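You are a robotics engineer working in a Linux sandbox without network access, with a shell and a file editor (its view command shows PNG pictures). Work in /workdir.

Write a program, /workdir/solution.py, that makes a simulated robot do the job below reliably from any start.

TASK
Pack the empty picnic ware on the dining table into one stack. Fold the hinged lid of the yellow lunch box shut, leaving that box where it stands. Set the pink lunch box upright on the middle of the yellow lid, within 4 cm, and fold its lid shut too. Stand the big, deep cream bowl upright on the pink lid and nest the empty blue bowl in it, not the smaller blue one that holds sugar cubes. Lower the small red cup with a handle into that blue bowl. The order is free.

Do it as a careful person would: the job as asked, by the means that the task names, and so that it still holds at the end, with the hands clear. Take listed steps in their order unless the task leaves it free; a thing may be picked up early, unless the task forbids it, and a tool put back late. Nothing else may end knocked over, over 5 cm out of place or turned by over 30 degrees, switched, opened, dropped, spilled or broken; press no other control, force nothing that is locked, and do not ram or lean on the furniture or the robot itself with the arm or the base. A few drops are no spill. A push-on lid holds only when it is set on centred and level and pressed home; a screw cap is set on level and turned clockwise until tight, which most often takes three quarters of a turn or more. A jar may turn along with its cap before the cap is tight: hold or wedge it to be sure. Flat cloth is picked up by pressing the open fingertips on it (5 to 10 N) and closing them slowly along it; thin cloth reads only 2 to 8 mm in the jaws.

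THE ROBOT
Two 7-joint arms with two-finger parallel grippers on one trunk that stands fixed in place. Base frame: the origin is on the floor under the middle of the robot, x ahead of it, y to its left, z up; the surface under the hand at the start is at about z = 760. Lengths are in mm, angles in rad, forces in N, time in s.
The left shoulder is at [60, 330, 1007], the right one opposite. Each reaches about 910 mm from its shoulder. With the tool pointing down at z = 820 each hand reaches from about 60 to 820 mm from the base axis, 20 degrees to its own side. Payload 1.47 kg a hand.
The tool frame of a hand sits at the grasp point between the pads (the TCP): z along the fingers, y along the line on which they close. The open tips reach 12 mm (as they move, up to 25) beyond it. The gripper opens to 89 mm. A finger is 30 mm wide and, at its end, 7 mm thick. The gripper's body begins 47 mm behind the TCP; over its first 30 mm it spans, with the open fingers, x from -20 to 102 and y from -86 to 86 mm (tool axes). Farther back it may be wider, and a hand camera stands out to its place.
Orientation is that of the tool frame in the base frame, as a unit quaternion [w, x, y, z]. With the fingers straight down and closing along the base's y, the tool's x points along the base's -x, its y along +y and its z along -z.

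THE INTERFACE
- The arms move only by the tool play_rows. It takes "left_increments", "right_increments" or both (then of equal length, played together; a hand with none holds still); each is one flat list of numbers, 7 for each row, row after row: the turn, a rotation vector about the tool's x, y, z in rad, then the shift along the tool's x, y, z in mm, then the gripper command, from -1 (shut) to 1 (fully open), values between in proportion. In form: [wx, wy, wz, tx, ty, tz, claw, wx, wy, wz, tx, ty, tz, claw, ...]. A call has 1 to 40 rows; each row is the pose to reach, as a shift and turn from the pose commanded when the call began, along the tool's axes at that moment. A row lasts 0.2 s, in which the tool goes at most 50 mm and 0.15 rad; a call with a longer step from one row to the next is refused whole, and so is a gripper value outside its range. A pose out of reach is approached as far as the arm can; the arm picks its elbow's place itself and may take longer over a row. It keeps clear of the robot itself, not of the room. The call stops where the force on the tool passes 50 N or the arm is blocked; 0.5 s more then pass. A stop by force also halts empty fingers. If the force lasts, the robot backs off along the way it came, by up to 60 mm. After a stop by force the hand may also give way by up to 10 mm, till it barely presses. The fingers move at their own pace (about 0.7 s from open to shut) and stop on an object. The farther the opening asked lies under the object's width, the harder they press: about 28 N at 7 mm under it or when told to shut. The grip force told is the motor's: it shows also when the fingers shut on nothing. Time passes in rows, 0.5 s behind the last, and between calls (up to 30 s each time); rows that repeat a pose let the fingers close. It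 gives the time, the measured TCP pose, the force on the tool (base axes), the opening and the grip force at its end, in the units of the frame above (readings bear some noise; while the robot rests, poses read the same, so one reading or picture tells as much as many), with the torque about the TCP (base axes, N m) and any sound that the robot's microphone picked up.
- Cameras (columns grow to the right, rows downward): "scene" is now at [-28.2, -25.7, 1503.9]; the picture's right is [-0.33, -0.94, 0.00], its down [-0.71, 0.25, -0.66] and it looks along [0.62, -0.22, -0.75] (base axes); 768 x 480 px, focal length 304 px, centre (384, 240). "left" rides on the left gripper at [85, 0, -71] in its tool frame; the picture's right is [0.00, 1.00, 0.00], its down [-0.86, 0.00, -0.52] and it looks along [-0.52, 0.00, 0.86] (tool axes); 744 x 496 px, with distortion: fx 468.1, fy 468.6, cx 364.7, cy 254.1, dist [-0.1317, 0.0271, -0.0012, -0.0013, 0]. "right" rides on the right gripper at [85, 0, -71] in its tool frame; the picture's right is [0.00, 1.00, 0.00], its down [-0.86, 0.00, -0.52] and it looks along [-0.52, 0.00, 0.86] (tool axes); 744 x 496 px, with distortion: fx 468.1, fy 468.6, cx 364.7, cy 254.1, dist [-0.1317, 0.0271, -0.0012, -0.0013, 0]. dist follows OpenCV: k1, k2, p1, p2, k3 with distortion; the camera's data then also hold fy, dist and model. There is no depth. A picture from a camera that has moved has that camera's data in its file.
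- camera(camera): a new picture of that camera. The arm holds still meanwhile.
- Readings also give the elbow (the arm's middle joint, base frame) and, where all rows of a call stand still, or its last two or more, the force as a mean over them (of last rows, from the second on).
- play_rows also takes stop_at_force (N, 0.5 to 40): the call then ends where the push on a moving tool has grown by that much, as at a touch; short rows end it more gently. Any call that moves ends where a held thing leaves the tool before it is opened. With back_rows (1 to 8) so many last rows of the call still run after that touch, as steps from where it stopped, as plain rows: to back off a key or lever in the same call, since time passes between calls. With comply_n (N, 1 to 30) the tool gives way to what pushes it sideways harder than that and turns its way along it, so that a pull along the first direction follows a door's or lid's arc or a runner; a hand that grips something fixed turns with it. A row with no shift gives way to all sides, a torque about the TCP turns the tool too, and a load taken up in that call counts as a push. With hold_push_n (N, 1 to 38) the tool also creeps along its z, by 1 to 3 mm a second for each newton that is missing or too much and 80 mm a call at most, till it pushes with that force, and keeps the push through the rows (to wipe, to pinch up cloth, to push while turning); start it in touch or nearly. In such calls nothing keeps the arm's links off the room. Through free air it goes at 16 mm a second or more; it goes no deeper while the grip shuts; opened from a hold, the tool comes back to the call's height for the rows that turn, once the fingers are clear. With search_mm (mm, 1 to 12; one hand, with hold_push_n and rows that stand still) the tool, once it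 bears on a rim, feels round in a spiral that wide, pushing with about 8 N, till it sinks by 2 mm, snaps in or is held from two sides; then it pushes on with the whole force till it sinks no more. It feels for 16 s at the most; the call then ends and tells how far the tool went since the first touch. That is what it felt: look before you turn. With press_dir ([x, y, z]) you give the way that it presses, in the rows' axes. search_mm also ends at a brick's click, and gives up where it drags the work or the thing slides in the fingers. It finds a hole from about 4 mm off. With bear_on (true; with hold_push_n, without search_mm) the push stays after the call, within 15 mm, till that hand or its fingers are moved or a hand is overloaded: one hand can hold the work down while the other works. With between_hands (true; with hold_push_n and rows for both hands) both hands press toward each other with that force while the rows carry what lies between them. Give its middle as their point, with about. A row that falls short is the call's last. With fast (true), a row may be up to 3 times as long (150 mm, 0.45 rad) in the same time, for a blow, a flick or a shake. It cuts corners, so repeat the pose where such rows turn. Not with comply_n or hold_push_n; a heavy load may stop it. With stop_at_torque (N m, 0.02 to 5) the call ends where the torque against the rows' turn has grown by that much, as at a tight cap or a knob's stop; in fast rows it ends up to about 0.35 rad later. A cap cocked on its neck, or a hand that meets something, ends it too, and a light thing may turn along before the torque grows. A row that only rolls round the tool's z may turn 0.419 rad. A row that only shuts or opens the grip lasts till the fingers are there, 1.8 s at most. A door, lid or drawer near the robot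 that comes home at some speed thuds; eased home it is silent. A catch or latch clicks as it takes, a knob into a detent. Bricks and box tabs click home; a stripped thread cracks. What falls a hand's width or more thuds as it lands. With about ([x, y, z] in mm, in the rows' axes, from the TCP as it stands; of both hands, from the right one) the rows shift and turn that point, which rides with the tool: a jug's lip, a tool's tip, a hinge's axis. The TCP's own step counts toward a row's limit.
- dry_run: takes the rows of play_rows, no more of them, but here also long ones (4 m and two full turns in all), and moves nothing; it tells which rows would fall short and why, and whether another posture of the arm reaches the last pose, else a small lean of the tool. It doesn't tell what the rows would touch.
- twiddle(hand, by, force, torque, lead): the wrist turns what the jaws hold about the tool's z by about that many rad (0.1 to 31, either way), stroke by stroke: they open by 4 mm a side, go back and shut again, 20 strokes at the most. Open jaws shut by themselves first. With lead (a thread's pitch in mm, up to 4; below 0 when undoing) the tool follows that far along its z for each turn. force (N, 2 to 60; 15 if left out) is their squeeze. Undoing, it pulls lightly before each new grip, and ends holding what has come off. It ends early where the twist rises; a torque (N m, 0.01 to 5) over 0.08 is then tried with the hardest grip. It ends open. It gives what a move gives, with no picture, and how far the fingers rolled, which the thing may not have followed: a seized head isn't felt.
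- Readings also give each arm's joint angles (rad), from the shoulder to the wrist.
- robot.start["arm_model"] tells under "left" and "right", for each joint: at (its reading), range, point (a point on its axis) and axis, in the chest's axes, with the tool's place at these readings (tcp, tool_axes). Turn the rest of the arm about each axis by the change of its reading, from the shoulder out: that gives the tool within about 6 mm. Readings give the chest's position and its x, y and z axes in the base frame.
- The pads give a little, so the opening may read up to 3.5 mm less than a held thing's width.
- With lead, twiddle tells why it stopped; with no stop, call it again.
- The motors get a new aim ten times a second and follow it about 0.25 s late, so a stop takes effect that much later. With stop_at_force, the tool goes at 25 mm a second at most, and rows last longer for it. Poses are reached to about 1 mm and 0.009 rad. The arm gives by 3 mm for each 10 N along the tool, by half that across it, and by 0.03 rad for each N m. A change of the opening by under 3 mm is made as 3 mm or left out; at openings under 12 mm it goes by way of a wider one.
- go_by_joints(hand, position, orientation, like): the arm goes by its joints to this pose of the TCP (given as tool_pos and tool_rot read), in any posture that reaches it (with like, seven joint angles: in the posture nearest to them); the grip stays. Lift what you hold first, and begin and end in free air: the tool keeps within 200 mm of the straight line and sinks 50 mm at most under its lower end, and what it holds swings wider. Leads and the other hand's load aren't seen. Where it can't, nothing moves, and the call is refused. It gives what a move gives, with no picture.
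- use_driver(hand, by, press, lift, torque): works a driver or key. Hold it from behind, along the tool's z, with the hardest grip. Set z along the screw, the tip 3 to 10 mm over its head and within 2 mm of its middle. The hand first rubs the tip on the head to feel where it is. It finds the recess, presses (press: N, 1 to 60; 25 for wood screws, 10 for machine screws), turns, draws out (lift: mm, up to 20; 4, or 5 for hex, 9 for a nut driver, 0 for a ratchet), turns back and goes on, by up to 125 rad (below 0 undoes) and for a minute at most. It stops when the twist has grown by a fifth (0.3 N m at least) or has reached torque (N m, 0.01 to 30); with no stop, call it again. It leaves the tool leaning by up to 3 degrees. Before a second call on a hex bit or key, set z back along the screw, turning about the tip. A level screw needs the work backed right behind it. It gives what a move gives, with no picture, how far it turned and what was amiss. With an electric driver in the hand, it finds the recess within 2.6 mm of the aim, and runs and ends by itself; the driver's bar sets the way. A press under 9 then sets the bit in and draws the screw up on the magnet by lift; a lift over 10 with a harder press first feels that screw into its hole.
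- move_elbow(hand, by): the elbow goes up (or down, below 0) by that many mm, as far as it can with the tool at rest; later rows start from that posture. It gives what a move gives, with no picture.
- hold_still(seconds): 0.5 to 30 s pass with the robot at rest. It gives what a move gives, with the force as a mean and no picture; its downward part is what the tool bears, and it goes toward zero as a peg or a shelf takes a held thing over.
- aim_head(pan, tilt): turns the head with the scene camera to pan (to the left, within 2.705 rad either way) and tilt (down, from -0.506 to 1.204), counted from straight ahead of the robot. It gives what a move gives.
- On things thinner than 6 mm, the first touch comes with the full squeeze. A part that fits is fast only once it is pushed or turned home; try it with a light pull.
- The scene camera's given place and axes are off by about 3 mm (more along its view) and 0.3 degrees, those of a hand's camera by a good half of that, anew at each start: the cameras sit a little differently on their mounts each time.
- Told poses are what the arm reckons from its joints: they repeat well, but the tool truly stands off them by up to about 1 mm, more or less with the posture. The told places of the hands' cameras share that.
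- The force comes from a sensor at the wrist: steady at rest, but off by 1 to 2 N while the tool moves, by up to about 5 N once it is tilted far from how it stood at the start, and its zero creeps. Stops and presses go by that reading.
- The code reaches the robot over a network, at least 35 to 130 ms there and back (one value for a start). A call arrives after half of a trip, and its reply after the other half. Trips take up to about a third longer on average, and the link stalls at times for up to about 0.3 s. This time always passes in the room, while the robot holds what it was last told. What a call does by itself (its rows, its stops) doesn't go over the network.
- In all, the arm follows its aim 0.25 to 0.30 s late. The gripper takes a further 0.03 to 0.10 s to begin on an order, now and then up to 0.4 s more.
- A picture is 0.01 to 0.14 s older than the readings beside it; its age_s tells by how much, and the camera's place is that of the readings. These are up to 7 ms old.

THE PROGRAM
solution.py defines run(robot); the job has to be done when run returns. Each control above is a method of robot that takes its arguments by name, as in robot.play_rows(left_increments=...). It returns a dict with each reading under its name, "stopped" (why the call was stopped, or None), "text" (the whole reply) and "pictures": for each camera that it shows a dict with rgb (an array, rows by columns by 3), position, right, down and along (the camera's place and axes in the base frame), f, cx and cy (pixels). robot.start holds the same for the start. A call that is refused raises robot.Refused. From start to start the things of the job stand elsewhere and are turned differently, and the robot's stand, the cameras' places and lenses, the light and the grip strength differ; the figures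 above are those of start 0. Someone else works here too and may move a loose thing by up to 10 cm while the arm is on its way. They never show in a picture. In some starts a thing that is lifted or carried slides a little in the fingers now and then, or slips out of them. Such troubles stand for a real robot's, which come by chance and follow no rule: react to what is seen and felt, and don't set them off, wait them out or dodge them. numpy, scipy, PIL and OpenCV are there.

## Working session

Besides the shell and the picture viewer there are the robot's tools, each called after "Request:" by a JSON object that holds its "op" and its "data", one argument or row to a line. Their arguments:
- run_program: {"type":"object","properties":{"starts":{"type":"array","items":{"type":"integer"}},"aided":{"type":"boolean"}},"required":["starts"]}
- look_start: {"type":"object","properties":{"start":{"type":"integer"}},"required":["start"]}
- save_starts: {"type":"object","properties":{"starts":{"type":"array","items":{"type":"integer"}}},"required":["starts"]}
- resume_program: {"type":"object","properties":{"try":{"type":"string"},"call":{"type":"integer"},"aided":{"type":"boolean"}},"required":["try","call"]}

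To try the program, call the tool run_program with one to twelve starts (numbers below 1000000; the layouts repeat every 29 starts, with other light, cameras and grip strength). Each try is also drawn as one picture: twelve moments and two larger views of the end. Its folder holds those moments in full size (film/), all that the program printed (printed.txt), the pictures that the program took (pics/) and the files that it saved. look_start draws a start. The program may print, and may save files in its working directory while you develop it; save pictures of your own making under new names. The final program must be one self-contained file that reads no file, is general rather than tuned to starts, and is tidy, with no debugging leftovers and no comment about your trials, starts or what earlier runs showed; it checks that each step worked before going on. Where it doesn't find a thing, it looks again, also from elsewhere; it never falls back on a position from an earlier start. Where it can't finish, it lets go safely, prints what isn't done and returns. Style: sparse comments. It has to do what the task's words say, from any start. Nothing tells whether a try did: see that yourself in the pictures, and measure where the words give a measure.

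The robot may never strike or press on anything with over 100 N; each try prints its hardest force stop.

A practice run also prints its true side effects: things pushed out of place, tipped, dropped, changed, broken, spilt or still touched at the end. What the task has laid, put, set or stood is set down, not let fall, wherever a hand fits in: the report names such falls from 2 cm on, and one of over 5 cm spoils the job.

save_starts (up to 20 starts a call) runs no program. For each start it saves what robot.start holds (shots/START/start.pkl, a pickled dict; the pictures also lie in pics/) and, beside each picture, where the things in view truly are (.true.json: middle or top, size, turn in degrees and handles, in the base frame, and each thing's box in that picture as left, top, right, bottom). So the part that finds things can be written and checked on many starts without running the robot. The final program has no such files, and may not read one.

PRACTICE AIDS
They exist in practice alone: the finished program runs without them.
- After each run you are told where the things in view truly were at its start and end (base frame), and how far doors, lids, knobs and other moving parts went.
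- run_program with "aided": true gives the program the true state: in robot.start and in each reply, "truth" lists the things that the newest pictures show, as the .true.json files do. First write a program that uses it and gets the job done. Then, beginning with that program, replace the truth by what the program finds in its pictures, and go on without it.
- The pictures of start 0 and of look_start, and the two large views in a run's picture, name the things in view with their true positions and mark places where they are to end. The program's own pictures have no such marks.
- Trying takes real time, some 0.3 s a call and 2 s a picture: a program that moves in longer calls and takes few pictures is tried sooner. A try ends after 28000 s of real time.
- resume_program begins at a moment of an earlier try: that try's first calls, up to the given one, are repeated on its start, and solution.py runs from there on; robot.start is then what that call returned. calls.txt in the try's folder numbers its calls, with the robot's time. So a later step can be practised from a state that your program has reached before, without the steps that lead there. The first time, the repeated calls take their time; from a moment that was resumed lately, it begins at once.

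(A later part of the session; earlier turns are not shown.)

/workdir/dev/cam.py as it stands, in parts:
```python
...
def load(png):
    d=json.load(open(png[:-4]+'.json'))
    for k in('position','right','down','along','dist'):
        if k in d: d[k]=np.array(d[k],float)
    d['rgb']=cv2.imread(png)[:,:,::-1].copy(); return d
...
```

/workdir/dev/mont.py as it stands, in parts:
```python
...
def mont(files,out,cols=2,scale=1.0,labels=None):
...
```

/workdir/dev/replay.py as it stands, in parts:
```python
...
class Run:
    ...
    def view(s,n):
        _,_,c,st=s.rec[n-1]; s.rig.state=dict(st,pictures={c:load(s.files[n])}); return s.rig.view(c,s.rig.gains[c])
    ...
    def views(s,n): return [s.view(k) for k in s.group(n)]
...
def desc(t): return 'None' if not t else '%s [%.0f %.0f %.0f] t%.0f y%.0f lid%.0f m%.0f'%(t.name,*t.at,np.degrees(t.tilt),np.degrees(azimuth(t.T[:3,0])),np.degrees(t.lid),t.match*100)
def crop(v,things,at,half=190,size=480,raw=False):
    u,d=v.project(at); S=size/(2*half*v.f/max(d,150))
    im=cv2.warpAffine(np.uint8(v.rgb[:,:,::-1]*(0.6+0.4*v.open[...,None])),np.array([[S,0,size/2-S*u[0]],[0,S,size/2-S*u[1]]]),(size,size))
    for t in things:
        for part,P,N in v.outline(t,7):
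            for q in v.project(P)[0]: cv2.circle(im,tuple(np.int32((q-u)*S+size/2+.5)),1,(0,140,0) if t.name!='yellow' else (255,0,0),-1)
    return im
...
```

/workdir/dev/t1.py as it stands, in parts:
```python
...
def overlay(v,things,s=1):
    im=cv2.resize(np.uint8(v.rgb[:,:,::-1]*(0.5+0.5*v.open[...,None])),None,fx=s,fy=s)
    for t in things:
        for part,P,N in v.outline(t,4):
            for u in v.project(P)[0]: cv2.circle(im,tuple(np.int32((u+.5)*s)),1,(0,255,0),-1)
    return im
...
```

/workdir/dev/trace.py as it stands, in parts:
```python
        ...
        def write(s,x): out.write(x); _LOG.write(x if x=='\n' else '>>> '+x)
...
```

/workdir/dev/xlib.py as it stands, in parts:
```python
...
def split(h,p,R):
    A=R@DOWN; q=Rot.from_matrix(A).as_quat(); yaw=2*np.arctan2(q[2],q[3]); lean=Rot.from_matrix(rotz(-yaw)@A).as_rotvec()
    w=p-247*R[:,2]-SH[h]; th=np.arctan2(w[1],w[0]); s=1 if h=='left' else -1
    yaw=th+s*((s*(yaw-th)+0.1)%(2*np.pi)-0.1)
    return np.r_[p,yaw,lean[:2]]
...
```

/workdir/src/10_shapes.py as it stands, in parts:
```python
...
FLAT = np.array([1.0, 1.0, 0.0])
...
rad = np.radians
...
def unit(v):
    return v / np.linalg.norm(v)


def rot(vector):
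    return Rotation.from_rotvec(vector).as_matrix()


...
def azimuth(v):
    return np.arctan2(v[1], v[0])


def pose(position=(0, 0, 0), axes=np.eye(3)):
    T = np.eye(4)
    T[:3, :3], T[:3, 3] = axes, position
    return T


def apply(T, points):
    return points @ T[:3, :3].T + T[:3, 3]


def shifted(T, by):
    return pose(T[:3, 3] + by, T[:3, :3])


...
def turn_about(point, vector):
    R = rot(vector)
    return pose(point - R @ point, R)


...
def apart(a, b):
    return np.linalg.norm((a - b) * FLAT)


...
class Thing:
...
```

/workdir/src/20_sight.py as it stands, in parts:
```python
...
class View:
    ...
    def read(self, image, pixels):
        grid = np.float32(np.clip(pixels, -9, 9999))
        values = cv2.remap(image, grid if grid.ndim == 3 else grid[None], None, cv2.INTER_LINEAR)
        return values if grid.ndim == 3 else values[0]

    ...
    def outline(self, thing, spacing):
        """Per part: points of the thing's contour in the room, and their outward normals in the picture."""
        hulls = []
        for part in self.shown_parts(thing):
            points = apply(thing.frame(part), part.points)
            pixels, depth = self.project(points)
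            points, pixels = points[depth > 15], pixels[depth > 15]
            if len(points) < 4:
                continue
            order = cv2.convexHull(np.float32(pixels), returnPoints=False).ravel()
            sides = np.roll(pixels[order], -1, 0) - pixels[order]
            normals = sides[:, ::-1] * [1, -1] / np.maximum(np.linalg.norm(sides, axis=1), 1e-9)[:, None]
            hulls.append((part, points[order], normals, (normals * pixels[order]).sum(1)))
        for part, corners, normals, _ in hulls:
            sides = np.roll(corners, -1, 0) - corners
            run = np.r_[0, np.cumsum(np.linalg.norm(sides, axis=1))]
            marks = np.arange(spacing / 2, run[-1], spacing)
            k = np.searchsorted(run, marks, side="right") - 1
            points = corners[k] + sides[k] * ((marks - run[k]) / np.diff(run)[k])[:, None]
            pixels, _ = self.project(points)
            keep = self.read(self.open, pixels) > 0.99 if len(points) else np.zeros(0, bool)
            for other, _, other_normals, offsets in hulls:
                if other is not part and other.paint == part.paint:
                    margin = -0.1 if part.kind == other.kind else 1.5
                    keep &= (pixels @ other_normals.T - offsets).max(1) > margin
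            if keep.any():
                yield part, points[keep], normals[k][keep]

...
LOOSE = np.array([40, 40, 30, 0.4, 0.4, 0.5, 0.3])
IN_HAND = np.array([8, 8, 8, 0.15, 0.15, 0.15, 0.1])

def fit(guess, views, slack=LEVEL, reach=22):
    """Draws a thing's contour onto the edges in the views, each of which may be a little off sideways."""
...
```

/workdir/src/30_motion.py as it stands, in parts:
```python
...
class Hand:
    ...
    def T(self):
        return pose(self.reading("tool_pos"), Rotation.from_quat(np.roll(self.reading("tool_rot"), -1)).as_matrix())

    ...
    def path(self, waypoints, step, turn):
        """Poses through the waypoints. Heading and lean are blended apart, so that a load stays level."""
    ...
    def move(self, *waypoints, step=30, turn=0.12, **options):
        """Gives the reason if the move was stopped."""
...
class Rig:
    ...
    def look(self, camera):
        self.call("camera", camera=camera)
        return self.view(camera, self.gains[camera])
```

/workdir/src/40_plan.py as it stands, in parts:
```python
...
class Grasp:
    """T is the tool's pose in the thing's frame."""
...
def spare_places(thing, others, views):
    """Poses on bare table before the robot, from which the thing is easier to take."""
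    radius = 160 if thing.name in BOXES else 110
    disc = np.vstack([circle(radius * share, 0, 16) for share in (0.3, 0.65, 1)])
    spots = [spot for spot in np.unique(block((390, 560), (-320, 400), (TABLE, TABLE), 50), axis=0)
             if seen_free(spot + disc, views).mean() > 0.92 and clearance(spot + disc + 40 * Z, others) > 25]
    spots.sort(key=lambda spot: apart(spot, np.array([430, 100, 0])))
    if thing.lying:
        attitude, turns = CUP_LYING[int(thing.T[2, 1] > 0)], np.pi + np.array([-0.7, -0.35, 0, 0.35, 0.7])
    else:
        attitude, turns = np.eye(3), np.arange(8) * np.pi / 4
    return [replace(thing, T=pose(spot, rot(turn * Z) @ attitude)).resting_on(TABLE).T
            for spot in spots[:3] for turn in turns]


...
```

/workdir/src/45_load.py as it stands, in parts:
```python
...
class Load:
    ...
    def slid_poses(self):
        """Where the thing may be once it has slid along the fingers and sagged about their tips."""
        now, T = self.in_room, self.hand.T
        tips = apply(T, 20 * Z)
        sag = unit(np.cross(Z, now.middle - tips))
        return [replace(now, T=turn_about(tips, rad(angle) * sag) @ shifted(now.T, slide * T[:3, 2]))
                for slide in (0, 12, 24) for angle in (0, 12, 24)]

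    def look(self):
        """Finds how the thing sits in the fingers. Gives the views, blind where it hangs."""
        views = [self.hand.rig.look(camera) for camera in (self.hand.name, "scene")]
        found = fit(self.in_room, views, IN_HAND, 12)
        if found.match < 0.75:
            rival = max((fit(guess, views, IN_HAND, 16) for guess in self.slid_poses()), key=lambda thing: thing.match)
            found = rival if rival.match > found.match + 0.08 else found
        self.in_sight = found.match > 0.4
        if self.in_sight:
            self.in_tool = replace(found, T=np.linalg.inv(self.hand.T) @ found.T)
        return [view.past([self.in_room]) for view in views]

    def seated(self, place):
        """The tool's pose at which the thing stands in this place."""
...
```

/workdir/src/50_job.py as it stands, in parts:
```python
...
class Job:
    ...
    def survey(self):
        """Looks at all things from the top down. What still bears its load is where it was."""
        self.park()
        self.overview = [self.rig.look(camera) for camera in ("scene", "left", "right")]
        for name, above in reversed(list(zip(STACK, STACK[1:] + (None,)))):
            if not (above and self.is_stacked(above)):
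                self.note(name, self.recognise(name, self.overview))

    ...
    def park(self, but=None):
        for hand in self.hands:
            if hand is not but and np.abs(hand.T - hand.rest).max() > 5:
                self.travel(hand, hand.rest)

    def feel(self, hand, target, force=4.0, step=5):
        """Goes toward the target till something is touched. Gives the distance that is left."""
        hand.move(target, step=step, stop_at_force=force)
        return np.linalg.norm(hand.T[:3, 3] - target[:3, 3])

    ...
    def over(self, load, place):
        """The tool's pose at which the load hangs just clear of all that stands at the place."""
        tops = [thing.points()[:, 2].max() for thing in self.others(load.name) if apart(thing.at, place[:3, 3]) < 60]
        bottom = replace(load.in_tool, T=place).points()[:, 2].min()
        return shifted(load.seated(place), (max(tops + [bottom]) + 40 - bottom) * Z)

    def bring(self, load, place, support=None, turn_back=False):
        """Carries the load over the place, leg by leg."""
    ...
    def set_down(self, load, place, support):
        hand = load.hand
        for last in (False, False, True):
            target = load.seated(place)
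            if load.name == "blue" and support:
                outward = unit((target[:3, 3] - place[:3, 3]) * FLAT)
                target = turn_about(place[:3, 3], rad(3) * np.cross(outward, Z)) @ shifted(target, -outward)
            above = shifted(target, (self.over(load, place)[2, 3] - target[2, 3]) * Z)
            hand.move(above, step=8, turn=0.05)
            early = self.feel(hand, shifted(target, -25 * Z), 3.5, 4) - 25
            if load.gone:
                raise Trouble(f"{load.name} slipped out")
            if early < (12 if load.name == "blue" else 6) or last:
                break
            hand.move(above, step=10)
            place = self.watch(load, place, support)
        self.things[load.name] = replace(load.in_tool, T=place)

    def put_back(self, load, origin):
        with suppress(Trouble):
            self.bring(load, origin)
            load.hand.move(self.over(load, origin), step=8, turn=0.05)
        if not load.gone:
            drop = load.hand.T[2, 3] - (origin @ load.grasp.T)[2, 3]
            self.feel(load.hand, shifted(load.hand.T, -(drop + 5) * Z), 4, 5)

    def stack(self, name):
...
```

```bash
cd /workdir && grep -h " held" runs/010_start5/log.txt runs/010_start4/log.txt runs/010_start8/log.txt | cut -c1-130; sed -n '/#28 /,/#42 /p' runs/010_start5/log.txt | cut -c1-170
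```

```text
 held #31 pink[300 284 802] t5 y-132 lid104 m87 T[301 288 782] y-132 lid105 t0 LOOSE
 held #33 pink[299 286 795] t5 y-132 lid104 m88 T[301 288 782] y-132 lid105 t0 LOOSE
   #34 t69 l n4 [385 222 844] F[-0.4, -0.5, -0.2] g0.0  stopped in row 3 (left hand): the held thing left the tool; the commanded 
 held #51 pink[300 288 813] t2 y-132 lid105 m91 T[301 288 811] y-132 lid105 t2 
 held #54 pink[355 42 890] t2 y-163 lid106 m91 T[355 43 886] y-162 lid105 t2 
 held #57 pink[389 -99 888] t2 y-179 lid106 m84 T[390 -99 882] y-179 lid105 t4 
 held #88 cream[587 -98 824] t3 m91 T[585 -97 825] t1 
 held #91 cream[538 -93 979] t3 m92 T[538 -94 981] t1 
 held #94 cream[393 -102 981] t1 m91 T[392 -103 983] t2 
 held #113 blue[593 131 813] t2 m94 T[593 131 814] t2 
 held #116 blue[487 35 1046] t1 m96 T[487 35 1048] t1 
 held #119 blue[389 -98 1046] t0 m96 T[390 -97 1049] t0 
 held #138 cup[710 281 819] t1 y98 m77 T[710 280 820] t0 y97 
 held #141 cup[505 142 1043] t1 y84 m80 T[505 140 1045] t0 y83 
 held #144 cup[462 46 1045] t0 y65 m78 T[461 44 1047] t1 y65 
 held #147 cup[399 -91 1043] t1 y40 m79 T[398 -91 1045] t1 y40 
 held #31 pink[398 74 812] t1 y26 lid103 m99 T[400 75 811] y27 lid105 t2 
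 held #34 pink[417 -42 893] t1 y16 lid103 m98 T[419 -41 893] y16 lid105 t2 
 held #37 pink[439 -195 895] t1 y1 lid103 m99 T[441 -195 894] y1 lid105 t3 
 held #69 cream[662 -258 823] t2 m90 T[660 -263 825] t1 
 held #72 cream[498 -184 1070] t2 m89 T[497 -190 1074] t1 
 held #75 cream[443 -194 983] t0 m91 T[443 -201 987] t2 
 held #94 blue[664 28 822] t1 m88 T[665 28 820] t2 
 held #97 blue[512 -74 1046] t1 m88 T[514 -74 1045] t1 
 held #100 blue[441 -196 1044] t1 m94 T[440 -200 1045] t1 
 held #105 blue[442 -197 1043] t2 m94 T[440 -202 1046] t5 
 held #124 cup[743 193 819] t8 y111 m60 T[750 190 819] t1 y107 
 held #127 cup[531 73 1047] t8 y111 m58 T[540 69 1047] t2 y104 
 held #130 cup[484 -48 1047] t7 y109 m59 T[494 -54 1047] t6 y100 
 held #133 cup[428 -194 1046] t2 y104 m57 T[439 -201 1046] t13 y90 
 held #30 pink[435 175 813] t1 y-172 lid107 m87 T[436 176 811] y-172 lid105 t2 
 held #33 pink[436 3 894] t2 y-177 lid107 m90 T[437 4 891] y-177 lid105 t2 
 held #36 pink[438 -147 893] t0 y-180 lid107 m88 T[439 -146 891] y-179 lid105 t0 
 held #68 cream[641 -209 824] t0 m90 T[640 -211 824] t2 
 held #71 cream[565 -177 982] t1 m85 T[565 -180 983] t1 
 held #74 cream[441 -142 982] t1 m84 T[440 -145 983] t2 
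 held #93 blue[642 82 822] t2 m86 T[644 83 820] t2 
 held #96 blue[511 -17 1046] t2 m85 T[513 -16 1043] t2 
 held #99 blue[438 -144 1048] t0 m90 T[440 -144 1046] t1 
 held #104 blue[440 -145 1044] t3 m91 T[442 -145 1042] t3 
 held #109 blue[441 -144 1044] t3 m90 T[443 -144 1042] t4 
 held #128 cup[710 276 824] t14 y141 m54 T[718 273 820] t1 y138 
 held #131 cup[514 132 1046] t5 y144 m60 T[521 130 1045] t4 y138 
 held #134 cup[473 9 1047] t5 y139 m64 T[479 5 1046] t6 y136 
 held #137 cup[422 -140 1045] t3 y138 m69 T[429 -146 1044] t11 y137 
   #28 t66 l n1 [386 223 797] F[0.3, 0.0, -0.1] g2.7  
   #29 t67 l n5 [386 223 830] F[-1.1, 0.7, 2.9] g3.6   +1.6s rel[-7 -2 32] t0 SLID
 held #31 pink[300 284 802] t5 y-132 lid104 m87 T[301 288 782] y-132 lid105 t0 LOOSE
 held #33 pink[299 286 795] t5 y-132 lid104 m88 T[301 288 782] y-132 lid105 t0 LOOSE
   #34 t69 l n4 [385 222 844] F[-0.4, -0.5, -0.2] g0.0  stopped in row 3 (left hand): the held thing left the tool; the commanded pose is now the measured one +3.0s rel[-
   #35 t70 l n1 [385 222 844] F[-0.3, -0.3, -0.2] g22.1  
   #36 t72 l n8 [378 206 885] F[0.1, -0.4, -0.1] g22.1  
   #37 t73 l n2 [371 192 922] F[-0.2, -0.2, -0.4] g22.1  
>>> set the pink box on the yellow one: pink slid in the fingers
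   #38 t77 l n18 [310 500 1190] F[-0.2, 0.2, -0.1] g22.1  
 see #41 cup[703 280 787] t0 y96 m84 T[710 279 788] t0 y97
 see #41 blue[591 131 790] t0 m86 T[593 133 791] t0
 see #41 cream[585 -99 795] t0 m89 T[586 -97 795] t0
 see #41 pink[301 287 780] t0 y-132 lid105 m88 T[301 289 782] y-132 lid105 t0
 see #41 yellow[390 -101 781] t0 y0 lid0 m87 T[390 -100 782] y0 lid-0
 dry run fails left [394 235 797] [-0.09  0.08 -0.99] [366 2 871] [ 0.   -0.12 -0.99]
 dry run fails left [383 223 797] [-0.09  0.08 -0.99] [382 2 871] [ 0.   -0.12 -0.99]
 dry run fails left [395 236 797] [ 0.15  0.33 -0.93] [364 2 871] [-0.34 -0.11 -0.93]
 dry run fails left [384 224 797] [ 0.15  0.33 -0.93] [380 2 871] [-0.34 -0.11 -0.93]
 dry run fails left [382 221 797] [-0.32 -0.18 -0.93] [383 2 871] [ 0.34 -0.11 -0.93]
PLAN pink left at [384 224 797] z [ 0.15  0.33 -0.93] x [0.66 0.67 0.34] cost 25.1 to [400 -204 871] z [ 0.34  0.11 -0.93] cost 4.8
   #42 t83 l n18 [367 188 898] F[0.2, 0.1, 0.0] g35.9  
```

```bash
cd /workdir && sed -n '/held #99 /,/see .*cup/p' runs/010_start8/log.txt | cut -c1-190; sed -n '/held #137 /,/see .*cup/p' runs/010_start8/log.txt | cut -c1-190;  sed -n '/held #100 /,/see .*cup/p' runs/010_start4/log.txt | cut -c1-190; python3 - <<'E'
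import sys; sys.path.insert(0,'dev')
from replay import *
ims=[]
for s,ns in ((8,(128,137)),(4,(124,133))):
    R=Run(f'010_start{s}')
    for n in ns:
        V=R.views(n); t=[t for t in R.rec[n-1][3]['truth']+R.rec[n-2][3]['truth'] if t['name']=='coffee cup'][0]
        yaw=azimuth(np.array(t['handles'][0])-t['centre'])
        A=rot(yaw*Z)@rot(rad(t['tilt'])*Y); c=Thing('cup',pose(np.array(t['centre'])-A@[17,0,27.5],A))
        f=fit(c,V,IN_HAND,12); print(desc(c),desc(f))
        ims+=[crop(v,[f],c.middle,half=75,size=400) for v in V]
mont(ims,'view/a.png',4,1)
E
```

```text
 held #99 blue[438 -144 1048] t0 m90 T[440 -144 1046] t1 
   #100 t167 r n2 [374 -162 1079] F[0.0, -0.3, -2.2] g3.6   +9.9s rel[0 1 2] t3
   #101 t172 r n32 [374 -162 992] F[-0.7, -0.9, -2.2] g3.6 stop=3.5 stopped in row 24 (right hand): TOUCH +15.2s rel[-0 1 2] t3
   #102 t174 r n9 [374 -162 1079] F[0.1, -0.5, -2.6] g3.6   +17.6s rel[-1 1 1] t3
 held #104 blue[440 -145 1044] t3 m91 T[442 -145 1042] t3 
   #105 t176 r n1 [374 -161 1079] F[-0.1, -0.3, -2.8] g3.6   +18.7s rel[-1 1 2] t3
   #106 t181 r n32 [374 -162 993] F[-0.5, -1.2, -2.4] g3.6 stop=3.5 stopped in row 24 (right hand): TOUCH +24.0s rel[-1 1 2] t3
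   #107 t183 r n9 [374 -162 1079] F[0.0, -0.5, -2.9] g3.6   +26.4s rel[-1 1 2] t4
 held #109 blue[441 -144 1044] t3 m90 T[443 -144 1042] t4 
   #110 t184 r n1 [374 -161 1080] F[-0.1, -0.4, -2.8] g3.6   +27.4s rel[-1 1 2] t4
   #111 t190 r n32 [374 -162 992] F[-0.6, -1.4, -1.7] g3.6 stop=3.5 stopped in row 24 (right hand): TOUCH +32.8s rel[-1 1 1] t3
   #112 t191 r n1 [374 -161 993] F[1.7, 0.3, 2.3] g12.3  
   #113 t193 r n8 [360 -163 1035] F[-0.1, -0.8, -0.3] g12.9  
   #114 t194 r n2 [348 -165 1072] F[0.0, -0.7, -0.2] g12.9  
   #115 t197 r n13 [311 -500 1189] F[-1.2, -0.3, -0.1] g12.9  
 see #118 cup[717 277 788] t0 y139 m82 T[719 273 788] t0 y138
 held #137 cup[422 -140 1045] t3 y138 m69 T[429 -146 1044] t11 y137 
   #138 t226 l n2 [444 -157 1067] F[-0.2, 0.3, 0.1] g56.1   +13.9s rel[0 1 1] t13
   #139 t232 l n32 [445 -157 968] F[-0.2, -0.2, 0.8] g56.1 stop=3.5 stopped in row 28 (left hand): TOUCH +20.1s rel[-0 -0 1] t14
   #140 t233 l n1 [445 -157 968] F[-0.3, 0.2, 0.6] g69.9  
   #141 t235 l n8 [431 -142 1008] F[0.1, 0.1, 0.7] g69.9  
   #142 t237 l n3 [417 -128 1043] F[-0.3, -0.3, 0.2] g69.9  
   #143 t242 l n25 [309 500 1190] F[-0.3, 0.0, 0.4] g69.9  
 see #146 cup[430 -142 944] t17 y139 m75 T[431 -148 945] t17 y139
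 held #100 blue[441 -196 1044] t1 m94 T[440 -200 1045] t1 
 see #100 cream None T[441 -202 944] t0
   #101 t172 r n2 [400 -259 1085] F[-0.4, 0.1, -2.3] g4.9   +10.5s rel[-1 1 2] t4
   #102 t177 r n32 [400 -259 1000] F[-0.4, 0.1, -2.3] g4.9 stop=3.5 stopped in row 24 (right hand): TOUCH +15.8s rel[-1 1 1] t5
   #103 t180 r n9 [400 -259 1085] F[-0.1, -0.2, -1.9] g4.9   +18.1s rel[-1 2 1] t5
 held #105 blue[442 -197 1043] t2 m94 T[440 -202 1046] t5 
 see #105 cream None T[440 -204 944] t0
   #106 t182 r n1 [399 -258 1086] F[-0.2, -0.3, -2.3] g4.9   +20.2s rel[-1 2 2] t5
   #107 t187 r n32 [400 -259 996] F[0.7, 0.1, -1.7] g4.9 stop=3.5 stopped in row 25 (right hand): TOUCH +25.8s rel[-1 2 1] t5
   #108 t188 r n1 [400 -259 997] F[0.4, -1.7, 2.6] g12.8  
   #109 t190 r n8 [391 -269 1039] F[-0.2, -0.2, 0.1] g12.8  
   #110 t191 r n2 [383 -278 1077] F[-0.1, -0.3, 0.1] g12.8  
   #111 t195 r n15 [311 -500 1190] F[-0.2, 0.0, 0.5] g12.8  
 see #114 cup[748 193 787] t0 y106 m80 T[751 190 788] t0 y107
cup [731 261 793] t1 y138 lid0 m0 cup [720 270 793] t14 y141 lid0 m52
cup [445 -161 1020] t11 y137 lid0 m0 cup [437 -154 1017] t1 y137 lid0 m67
cup [755 173 792] t1 y107 lid0 m0 cup [743 180 790] t12 y111 lid0 m59
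cup [439 -224 1023] t13 y90 lid0 m0 cup [432 -214 1021] t0 y94 lid0 m55
```

View /workdir/view/a.png

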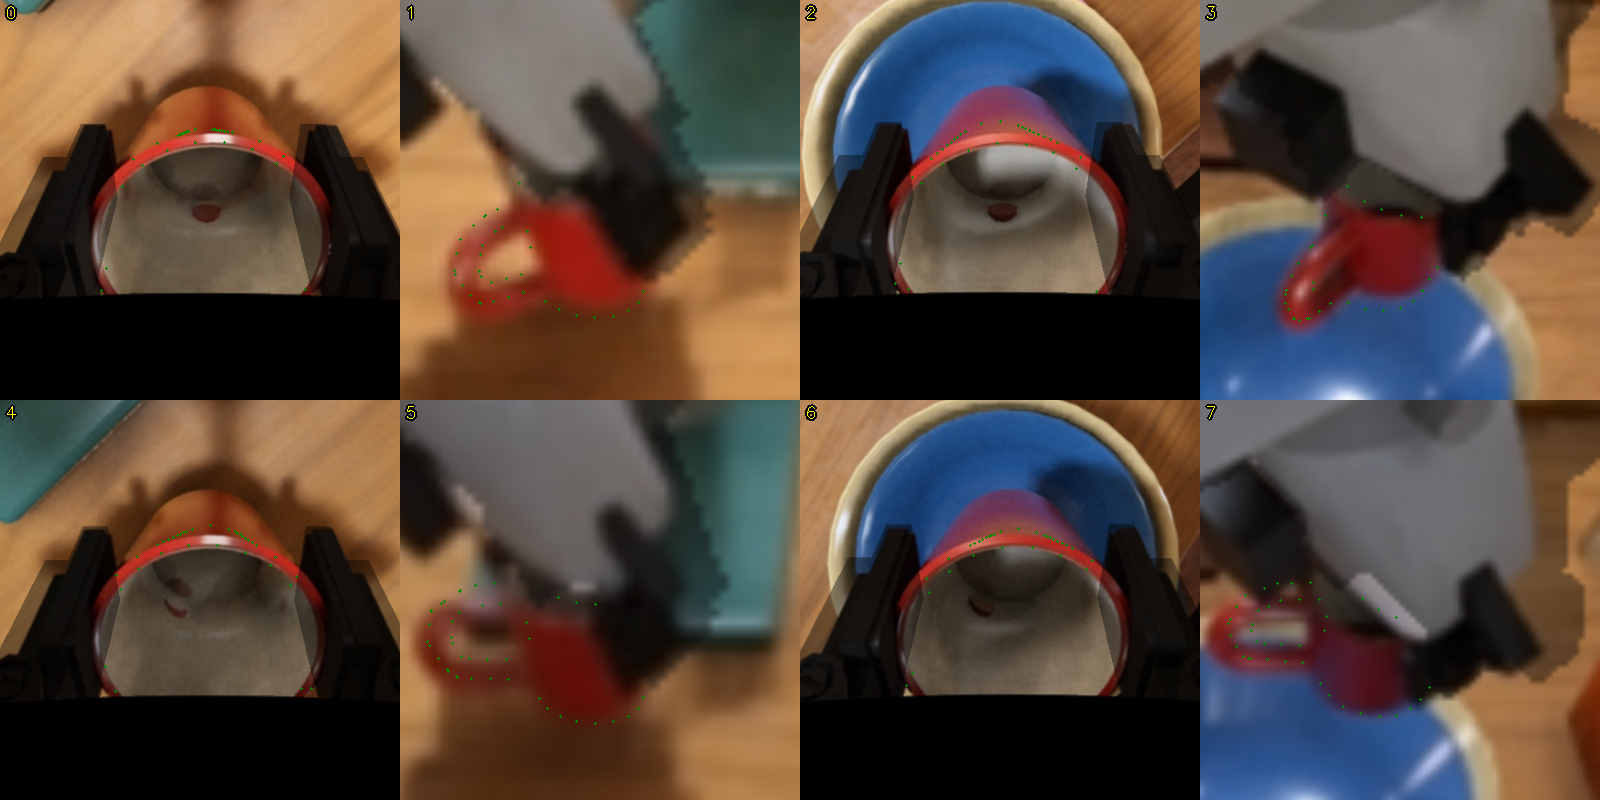

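```bash
cd /workdir && python3 - <<'E'
def sub(f,a,b):
    s=open(f).read(); assert s.count(a)==1,(f,a,s.count(a)); open(f,'w').write(s.replace(a,b))
sub('src/20_sight.py','''            for other, _, other_normals, offsets in hulls:''','''            if part.paint == "cup" and part.kind == "body" and unit(self.origin - thing.at) @ thing.T[:3, 2] > 0.82:
                keep &= (points - thing.at) @ thing.T[:3, 2] > 44  # from above, the glaze mirrors its ground
            for other, _, other_normals, offsets in hulls:''')
E
cat > dev/t5.py <<'E'
# in-hand fits replayed: errors of the centre and tilt against the truth
import sys,re; sys.path.insert(0,'dev')
from replay import *
TN={'pink':'lunch box','cream':'mixing bowl','blue':'soup bowl','cup':'coffee cup'}
def centre(t): return apply(t.T,np.array({'cup':[17,0,27.5],'cream':[0,0,35.5],'blue':[0,0,30.5]}.get(t.name,[0,0,21.5])))
for d in sys.argv[2:]:
    R=Run(d); L=None; last=None
    byn={r[0]:r for r in R.rec}
    for line in open(R.d+'/log.txt'):
        m=re.match(r' near #(\d+) (\w+)\[(\S+) (\S+) (\S+)\] t(\d+)(?: y(\S+))?(?: lid(\d+))?',line)
        if m: last=m; L=None
        m=re.match(r' held #(\d+) (\w+)',line)
        if not m or m[2] not in sys.argv[1].split(','): continue
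        n,name=int(m[1]),m[2]; hn=R.rec[n-2][2]; h=R.rig.hands[hn=='right']
        if L is None:
            R.rig.state=R.rec[n-4][3]; A=rot(rad(float(last[7] or 0))*Z)@rot(rad(float(last[6]))*Y)
            c=np.array([float(last[k]) for k in (3,4,5)])-A@{'cup':[19,0,27.5],'cream':[0,0,35.5],'blue':[0,0,30.5]}.get(name,[0,0,21.5])
            th=Thing(name,pose(c,A),rad(float(last[8] or 0))); L=Load(h,th,Grasp(np.linalg.inv(th.T)@h.T,36,22,(1,12)))
        V={R.rec[k-1][2]:R.view(k) for k in (n-1,n)}; R.rig.look=lambda c:V[c]
        t0=time.time(); L.look(); t=L.in_room
        tr=min([x for x in R.rec[n-1][3]['truth']+R.rec[n-2][3]['truth'] if x['name']==TN[name]],key=lambda x:np.linalg.norm(x['centre']-centre(t)))
        print(d,n,name,'err',(centre(t)-tr['centre']).round(),'tilt %.0f/%d m%.0f'%(np.degrees(t.tilt),tr['tilt'],100*t.match),'LOOSE'*bool(L.loose),'%.1fs'%(time.time()-t0))
E
python3 dev/t5.py cup 010_start4 010_start5 010_start6 010_start7 010_start8; python3 dev/t5.py pink 010_start5
```

```text
010_start4 124 cup err [-3. -1. -0.] tilt 2/1 m60  0.5s
010_start4 127 cup err [-4.  0. -1.] tilt 2/2 m65  0.4s
010_start4 130 cup err [-5.  2. -1.] tilt 1/6 m72  0.4s
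010_start4 133 cup err [-5.  2. -1.] tilt 6/13 m62  0.4s
010_start5 138 cup err [ 0. -1. -1.] tilt 1/0 m77  0.1s
010_start5 141 cup err [-0.  0. -2.] tilt 1/0 m80  0.1s
010_start5 144 cup err [-0.  0. -2.] tilt 0/1 m79  0.1s
010_start5 147 cup err [-0. -1. -2.] tilt 1/1 m78  0.0s
010_start6 129 cup err [ 2. -3. -1.] tilt 2/1 m60  0.5s
010_start6 132 cup err [ 1. -1. -1.] tilt 2/1 m76  0.0s
010_start6 135 cup err [ 2. -1. -1.] tilt 5/6 m80  0.0s
010_start6 138 cup err [ 3. -1. -1.] tilt 5/7 m78  0.0s
010_start7 159 cup err [ 3.  1. -1.] tilt 1/0 m88  0.0s
010_start7 162 cup err [ 3.  0. -0.] tilt 1/0 m90  0.0s
010_start7 165 cup err [ 3. -0. -0.] tilt 1/1 m91  0.0s
010_start7 168 cup err [ 3.  0. -1.] tilt 1/1 m93  0.0s
010_start8 128 cup err [-0. -0. -2.] tilt 2/1 m53  0.5s
010_start8 131 cup err [ 1. -1. -1.] tilt 6/4 m63  0.5s
010_start8 134 cup err [ 1.  1. -2.] tilt 6/6 m71  0.6s
010_start8 137 cup err [ 1.  0. -1.] tilt 10/11 m65  0.5s
010_start5 31 pink err [-1. -3. 19.] tilt 5/0 m87 LOOSE 0.0s
010_start5 33 pink err [-1. -2. 13.] tilt 5/0 m88 LOOSE 0.0s
010_start5 51 pink err [-1.  0.  1.] tilt 2/2 m91  0.0s
010_start5 54 pink err [-0. -1.  3.] tilt 2/2 m90  0.0s
010_start5 57 pink err [-1. -0.  6.] tilt 2/4 m84  0.1s
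```

```bash
cd /workdir && cat > /tmp/p.py <<'E'
src=open('dev/t5.py').read().replace("t0=time.time(); L.look()","""VV=list(V.values()); a=fit(L.in_room,VV,IN_HAND,12); b=fit(a,VV,IN_HAND,12); c=fit(b,VV,IN_HAND,12)
        print('   rep',*['%.0f t%.0f m%.0f |'%(centre(x)[2],np.degrees(x.tilt),x.match*100) for x in (a,b,c)]); print('   multi',*['%.0f t%.0f m%.0f |'%(centre(x)[2],np.degrees(x.tilt),x.match*100) for x in [fit(g,VV,IN_HAND,16) for g in L.slid_poses()]])
        if n in (31,57): ims+=[cv2.resize(overlay(v,[a]),(744,496)) for v in VV]
        t0=time.time(); L.look()""")
ims=[]
exec(src)
mont(ims,'view/a.png',2,1)
E
python3 /tmp/p.py pink 010_start5
```

```text
   rep 801 t5 m87 | 795 t5 m87 | 791 t4 m87 |
   multi 801 t5 m87 | 789 t2 m90 | 770 t22 m40 | 794 t3 m89 | 782 t2 m88 | 761 t25 m37 | 786 t1 m87 | 776 t3 m88 | 751 t23 m35 |
010_start5 31 pink err [-1. -3. 19.] tilt 5/0 m87 LOOSE 0.0s
   rep 795 t5 m88 | 791 t4 m87 | 788 t4 m87 |
   multi 795 t5 m88 | 783 t2 m87 | 762 t25 m50 | 788 t4 m87 | 776 t2 m88 | 754 t24 m44 | 781 t2 m87 | 769 t3 m86 | 740 t21 m25 |
010_start5 33 pink err [-1. -2. 13.] tilt 5/0 m88 LOOSE 0.0s
   rep 812 t2 m91 | 812 t2 m91 | 813 t2 m91 |
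   multi 812 t2 m91 | 800 t4 m88 | 772 t26 m29 | 806 t1 m90 | 793 t5 m87 | 765 t18 m30 | 799 t1 m91 | 769 t12 m42 | 747 t24 m16 |
010_start5 51 pink err [-1.  0.  1.] tilt 2/2 m91  0.0s
   rep 889 t2 m90 | 886 t4 m89 | 885 t5 m88 |
   multi 889 t1 m91 | 877 t4 m90 | 862 t14 m81 | 883 t2 m90 | 871 t4 m88 | 856 t10 m82 | 876 t3 m90 | 863 t5 m87 | 833 t22 m29 |
010_start5 54 pink err [-0. -1.  3.] tilt 2/2 m90  0.0s
   rep 888 t2 m84 | 885 t4 m83 | 883 t5 m83 |
   multi 887 t3 m83 | 874 t3 m85 | 860 t13 m77 | 881 t1 m85 | 868 t3 m84 | 852 t17 m62 | 875 t2 m86 | 861 t4 m78 | 837 t22 m34 |
010_start5 57 pink err [-1. -0.  6.] tilt 2/4 m84  0.0s
```

View /workdir/view/a.png

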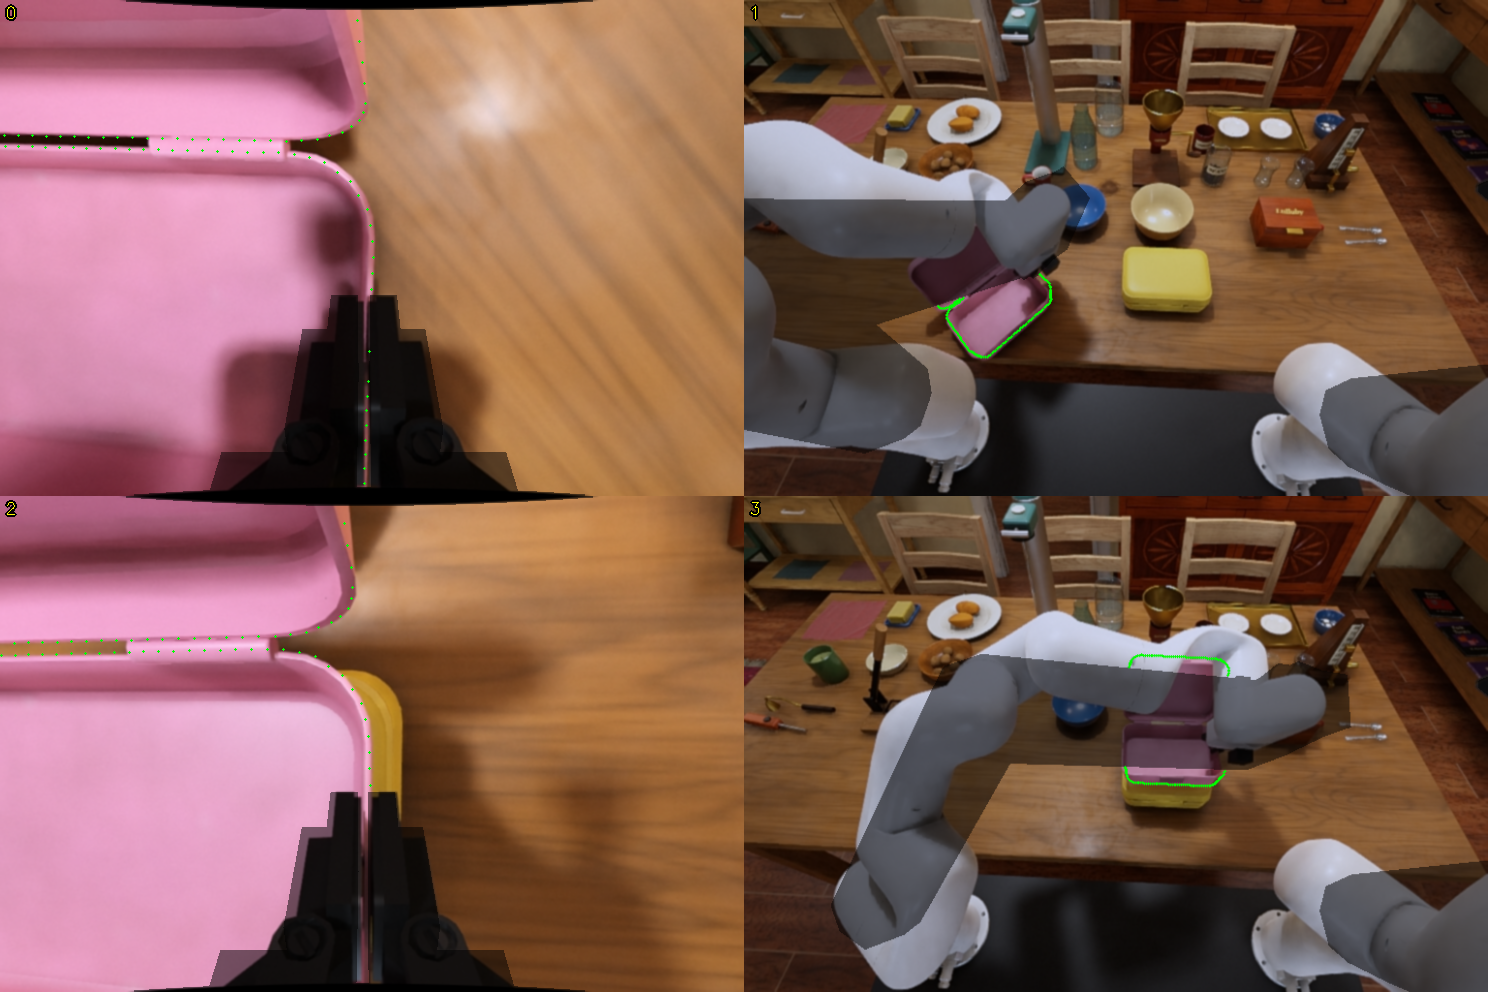

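```bash
cd /workdir && cat > /tmp/p.py <<'E'
import sys,io,contextlib,re
src=open('dev/t5.py').read()
head,body=src.split('for d in sys.argv[2:]:')
exec(head)
_R={}; _Run=Run
def Run(d):
    if d not in _R:
        r=_R[d]=_Run(d); c={}; v=r.view
        def view(n):
            if n not in c: c[n]=v(n)
            r.rig.state=r.rec[n-1][3]; return c[n]
        r.view=view
    return _R[d]
for sl in ([8,8,8,.15,.15,.15],[4,4,14,.1,.1,.06],[3,3,20,.08,.08,.05],[2,2,20,.05,.05,.04]):
    IN_HAND[:6]=sl; o=io.StringIO()
    with contextlib.redirect_stdout(o): exec('for d in sys.argv[2:]:'+body)
    E={}
    for l in o.getvalue().split('\n')[:-1]:
        m=re.match(r'(\S+) (\d+) (\w+) err \[(.*)\] tilt (\d+)/(\d+) m(\d+)',l); E.setdefault(m[3],[]).append([*map(float,m[4].split()),int(m[5])-int(m[6]),int(m[7]),'LOOSE' in l])
        if m[1]=='010_start5' and m[3]=='pink': print('   ',l)
    print(sl)
    for k,e in E.items(): e=np.array(e,float); print('  ',k,np.sqrt((e[:,:4]**2).mean(0)).round(1),e[:,4].min(),e[:,5].sum())
E
python3 /tmp/p.py pink,cream,blue,cup 010_start5 010_start4 010_start8
```

```text
    010_start5 31 pink err [-1. -3. 19.] tilt 5/0 m87 LOOSE 0.0s
    010_start5 33 pink err [-1. -2. 13.] tilt 5/0 m88 LOOSE 0.0s
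    010_start5 51 pink err [-1.  0.  1.] tilt 2/2 m91  0.0s
    010_start5 54 pink err [-0. -1.  3.] tilt 2/2 m90  0.0s
    010_start5 57 pink err [-1. -0.  6.] tilt 2/4 m84  0.0s
[8, 8, 8, 0.15, 0.15, 0.15]
   pink [1.3 1.3 7.4 2.4] 84.0 2.0
   cream [1.1 3.9 2.2 1.5] 84.0 0.0
   blue [1.7 1.9 2.  1. ] 84.0 0.0
   cup [2.5 1.  1.5 2.6] 53.0 0.0
    010_start5 31 pink err [-1. -2. 12.] tilt 3/0 m89 LOOSE 0.0s
    010_start5 33 pink err [-1. -1.  6.] tilt 3/0 m87 LOOSE 0.0s
    010_start5 51 pink err [-1.  0.  2.] tilt 2/2 m91  0.0s
    010_start5 54 pink err [ 0. -1.  1.] tilt 1/2 m91  0.0s
    010_start5 57 pink err [ 0. -0.  1.] tilt 1/4 m85 LOOSE 0.0s
[4, 4, 14, 0.1, 0.1, 0.06]
   pink [1.3 1.  4.3 1.9] 85.0 3.0
   cream [1.2 3.3 2.  1.4] 84.0 0.0
   blue [1.4 1.5 1.9 0.8] 84.0 0.0
   cup [1.6 0.9 1.6 1.8] 51.0 0.0
    010_start5 31 pink err [-1. -2.  9.] tilt 3/0 m88 LOOSE 0.0s
    010_start5 33 pink err [-1. -1.  5.] tilt 3/0 m87 LOOSE 0.0s
    010_start5 51 pink err [-1.  0.  1.] tilt 1/2 m91  0.0s
    010_start5 54 pink err [ 0. -1. -0.] tilt 1/2 m90  0.0s
    010_start5 57 pink err [ 0. -0. -1.] tilt 1/4 m87 LOOSE 0.0s
[3, 3, 20, 0.08, 0.08, 0.05]
   pink [1.3 1.  3.4 2. ] 87.0 3.0
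   cream [1.2 2.7 2.2 1.2] 84.0 0.0
   blue [1.2 1.2 1.8 0.9] 84.0 0.0
   cup [1.3 1.  1.5 1.2] 53.0 0.0
    010_start5 31 pink err [-1. -3. 10.] tilt 2/0 m89 LOOSE 0.0s
    010_start5 33 pink err [-1. -2.  6.] tilt 3/0 m87 LOOSE 0.0s
    010_start5 51 pink err [-1.  0.  1.] tilt 1/2 m91  0.0s
    010_start5 54 pink err [ 0. -1.  0.] tilt 0/2 m91  0.0s
    010_start5 57 pink err [ 1. -1. -1.] tilt 2/4 m86 LOOSE 0.0s
[2, 2, 20, 0.05, 0.05, 0.04]
   pink [1.3 1.3 3.7 1.8] 86.0 3.0
   cream [1.  2.1 2.2 1.2] 84.0 0.0
   blue [1.  0.8 1.6 0.8] 84.0 0.0
   cup [1.  1.7 1.6 0.7] 47.0 0.0
```

```bash
cd /workdir && python3 - <<'E'
def sub(f,a,b):
    s=open(f).read(); assert s.count(a)==1,(f,a,s.count(a)); open(f,'w').write(s.replace(a,b))
sub('src/20_sight.py','IN_HAND = np.array([8, 8, 8, 0.15, 0.15, 0.15, 0.1])','IN_HAND = np.array([3, 3, 20, 0.08, 0.08, 0.05, 0.1])')
sub('src/45_load.py','''            rival = max((fit(guess, views, IN_HAND, 16) for guess in self.slid_poses()), key=lambda thing: thing.match)
''','''            rivals = [fit(guess, views, IN_HAND, 16) for guess in self.slid_poses()]
            if found.match < 0.45:
                rivals.append(fit(self.in_room, views, LOOSE, 25))
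            rival = max(rivals, key=lambda thing: thing.match)
''')
f='src/50_job.py'
sub(f,'''        self.park()
        self.overview''','''        with suppress(Trouble):
            self.park()
        self.overview''')
sub(f,'''        for last in (False, False, True):
            target = load.seated(place)
            if load.name == "blue" and support:
                outward = unit((target[:3, 3] - place[:3, 3]) * FLAT)
                target = turn_about(place[:3, 3], rad(3) * np.cross(outward, Z)) @ shifted(target, -outward)
''','''        nesting = load.name == "blue" and support
        for finger_room, last in ((3, False), (6, False), (8, True)):
            target = load.seated(place)
            if nesting:
                outward = unit((target[:3, 3] - place[:3, 3]) * FLAT)
                target = turn_about(place[:3, 3], rad(3) * np.cross(outward, Z)) @ target
                target = shifted(target, -finger_room * outward)
''')
sub(f,'''if early < (12 if load.name == "blue" else 6) or last:''','''if early < (14 if nesting else 8) or last:''')
sub(f,'''        with suppress(Trouble):
            self.bring(load, origin)
            load.hand.move(self.over(load, origin), step=8, turn=0.05)
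        if not load.gone:
            drop = load.hand.T[2, 3] - (origin @ load.grasp.T)[2, 3]
            self.feel(load.hand, shifted(load.hand.T, -(drop + 5) * Z), 4, 5)
''','''        hand, pick = load.hand, origin @ load.grasp.T
        if apart(hand.T[:3, 3], pick[:3, 3]) > 10:
            with suppress(Trouble):
                self.bring(load, origin)
        if not load.gone:
            self.feel(hand, shifted(hand.T, (pick[2, 3] - 5 - hand.T[2, 3]) * Z))
''')
f='src/40_plan.py'
sub(f,'''    spots.sort(key''','''    spots = [spot for spot in spots if thing.lying or apart(spot, thing.at) > 80]
    spots.sort(key''')
E
dev/mk.sh src/*.py dev/trace.py; cat > dev/ev.sh <<'E'
#!/bin/sh
# notable lines of a batch
cd /workdir; grep -H "SLID\|LOOSE\|UNSEEN\|MOVED\|>>>\|dry\|None T\|Error\|stopped.*\(blocked\|passed\|left the\)" runs/$1_*/log.txt | grep -v ">>> Done" | sed 's#runs/[0-9]*_start##; s#/log.txt##; s/the commanded pose is now the measured one//' | awk -F: '{k=$1; s=($0~/SLID/); if(!(s&&ps&&k==pk&&$0!~/stopped.*left the/&&substr($0,match($0,/rel\[.*\]/),RLENGTH)==pr)) print; ps=s; pk=k; pr=substr($0,match($0,/rel\[.*\]/),RLENGTH)}' | cut -c1-190
E
chmod +x dev/ev.sh
```

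```text
1327 solution.py
```

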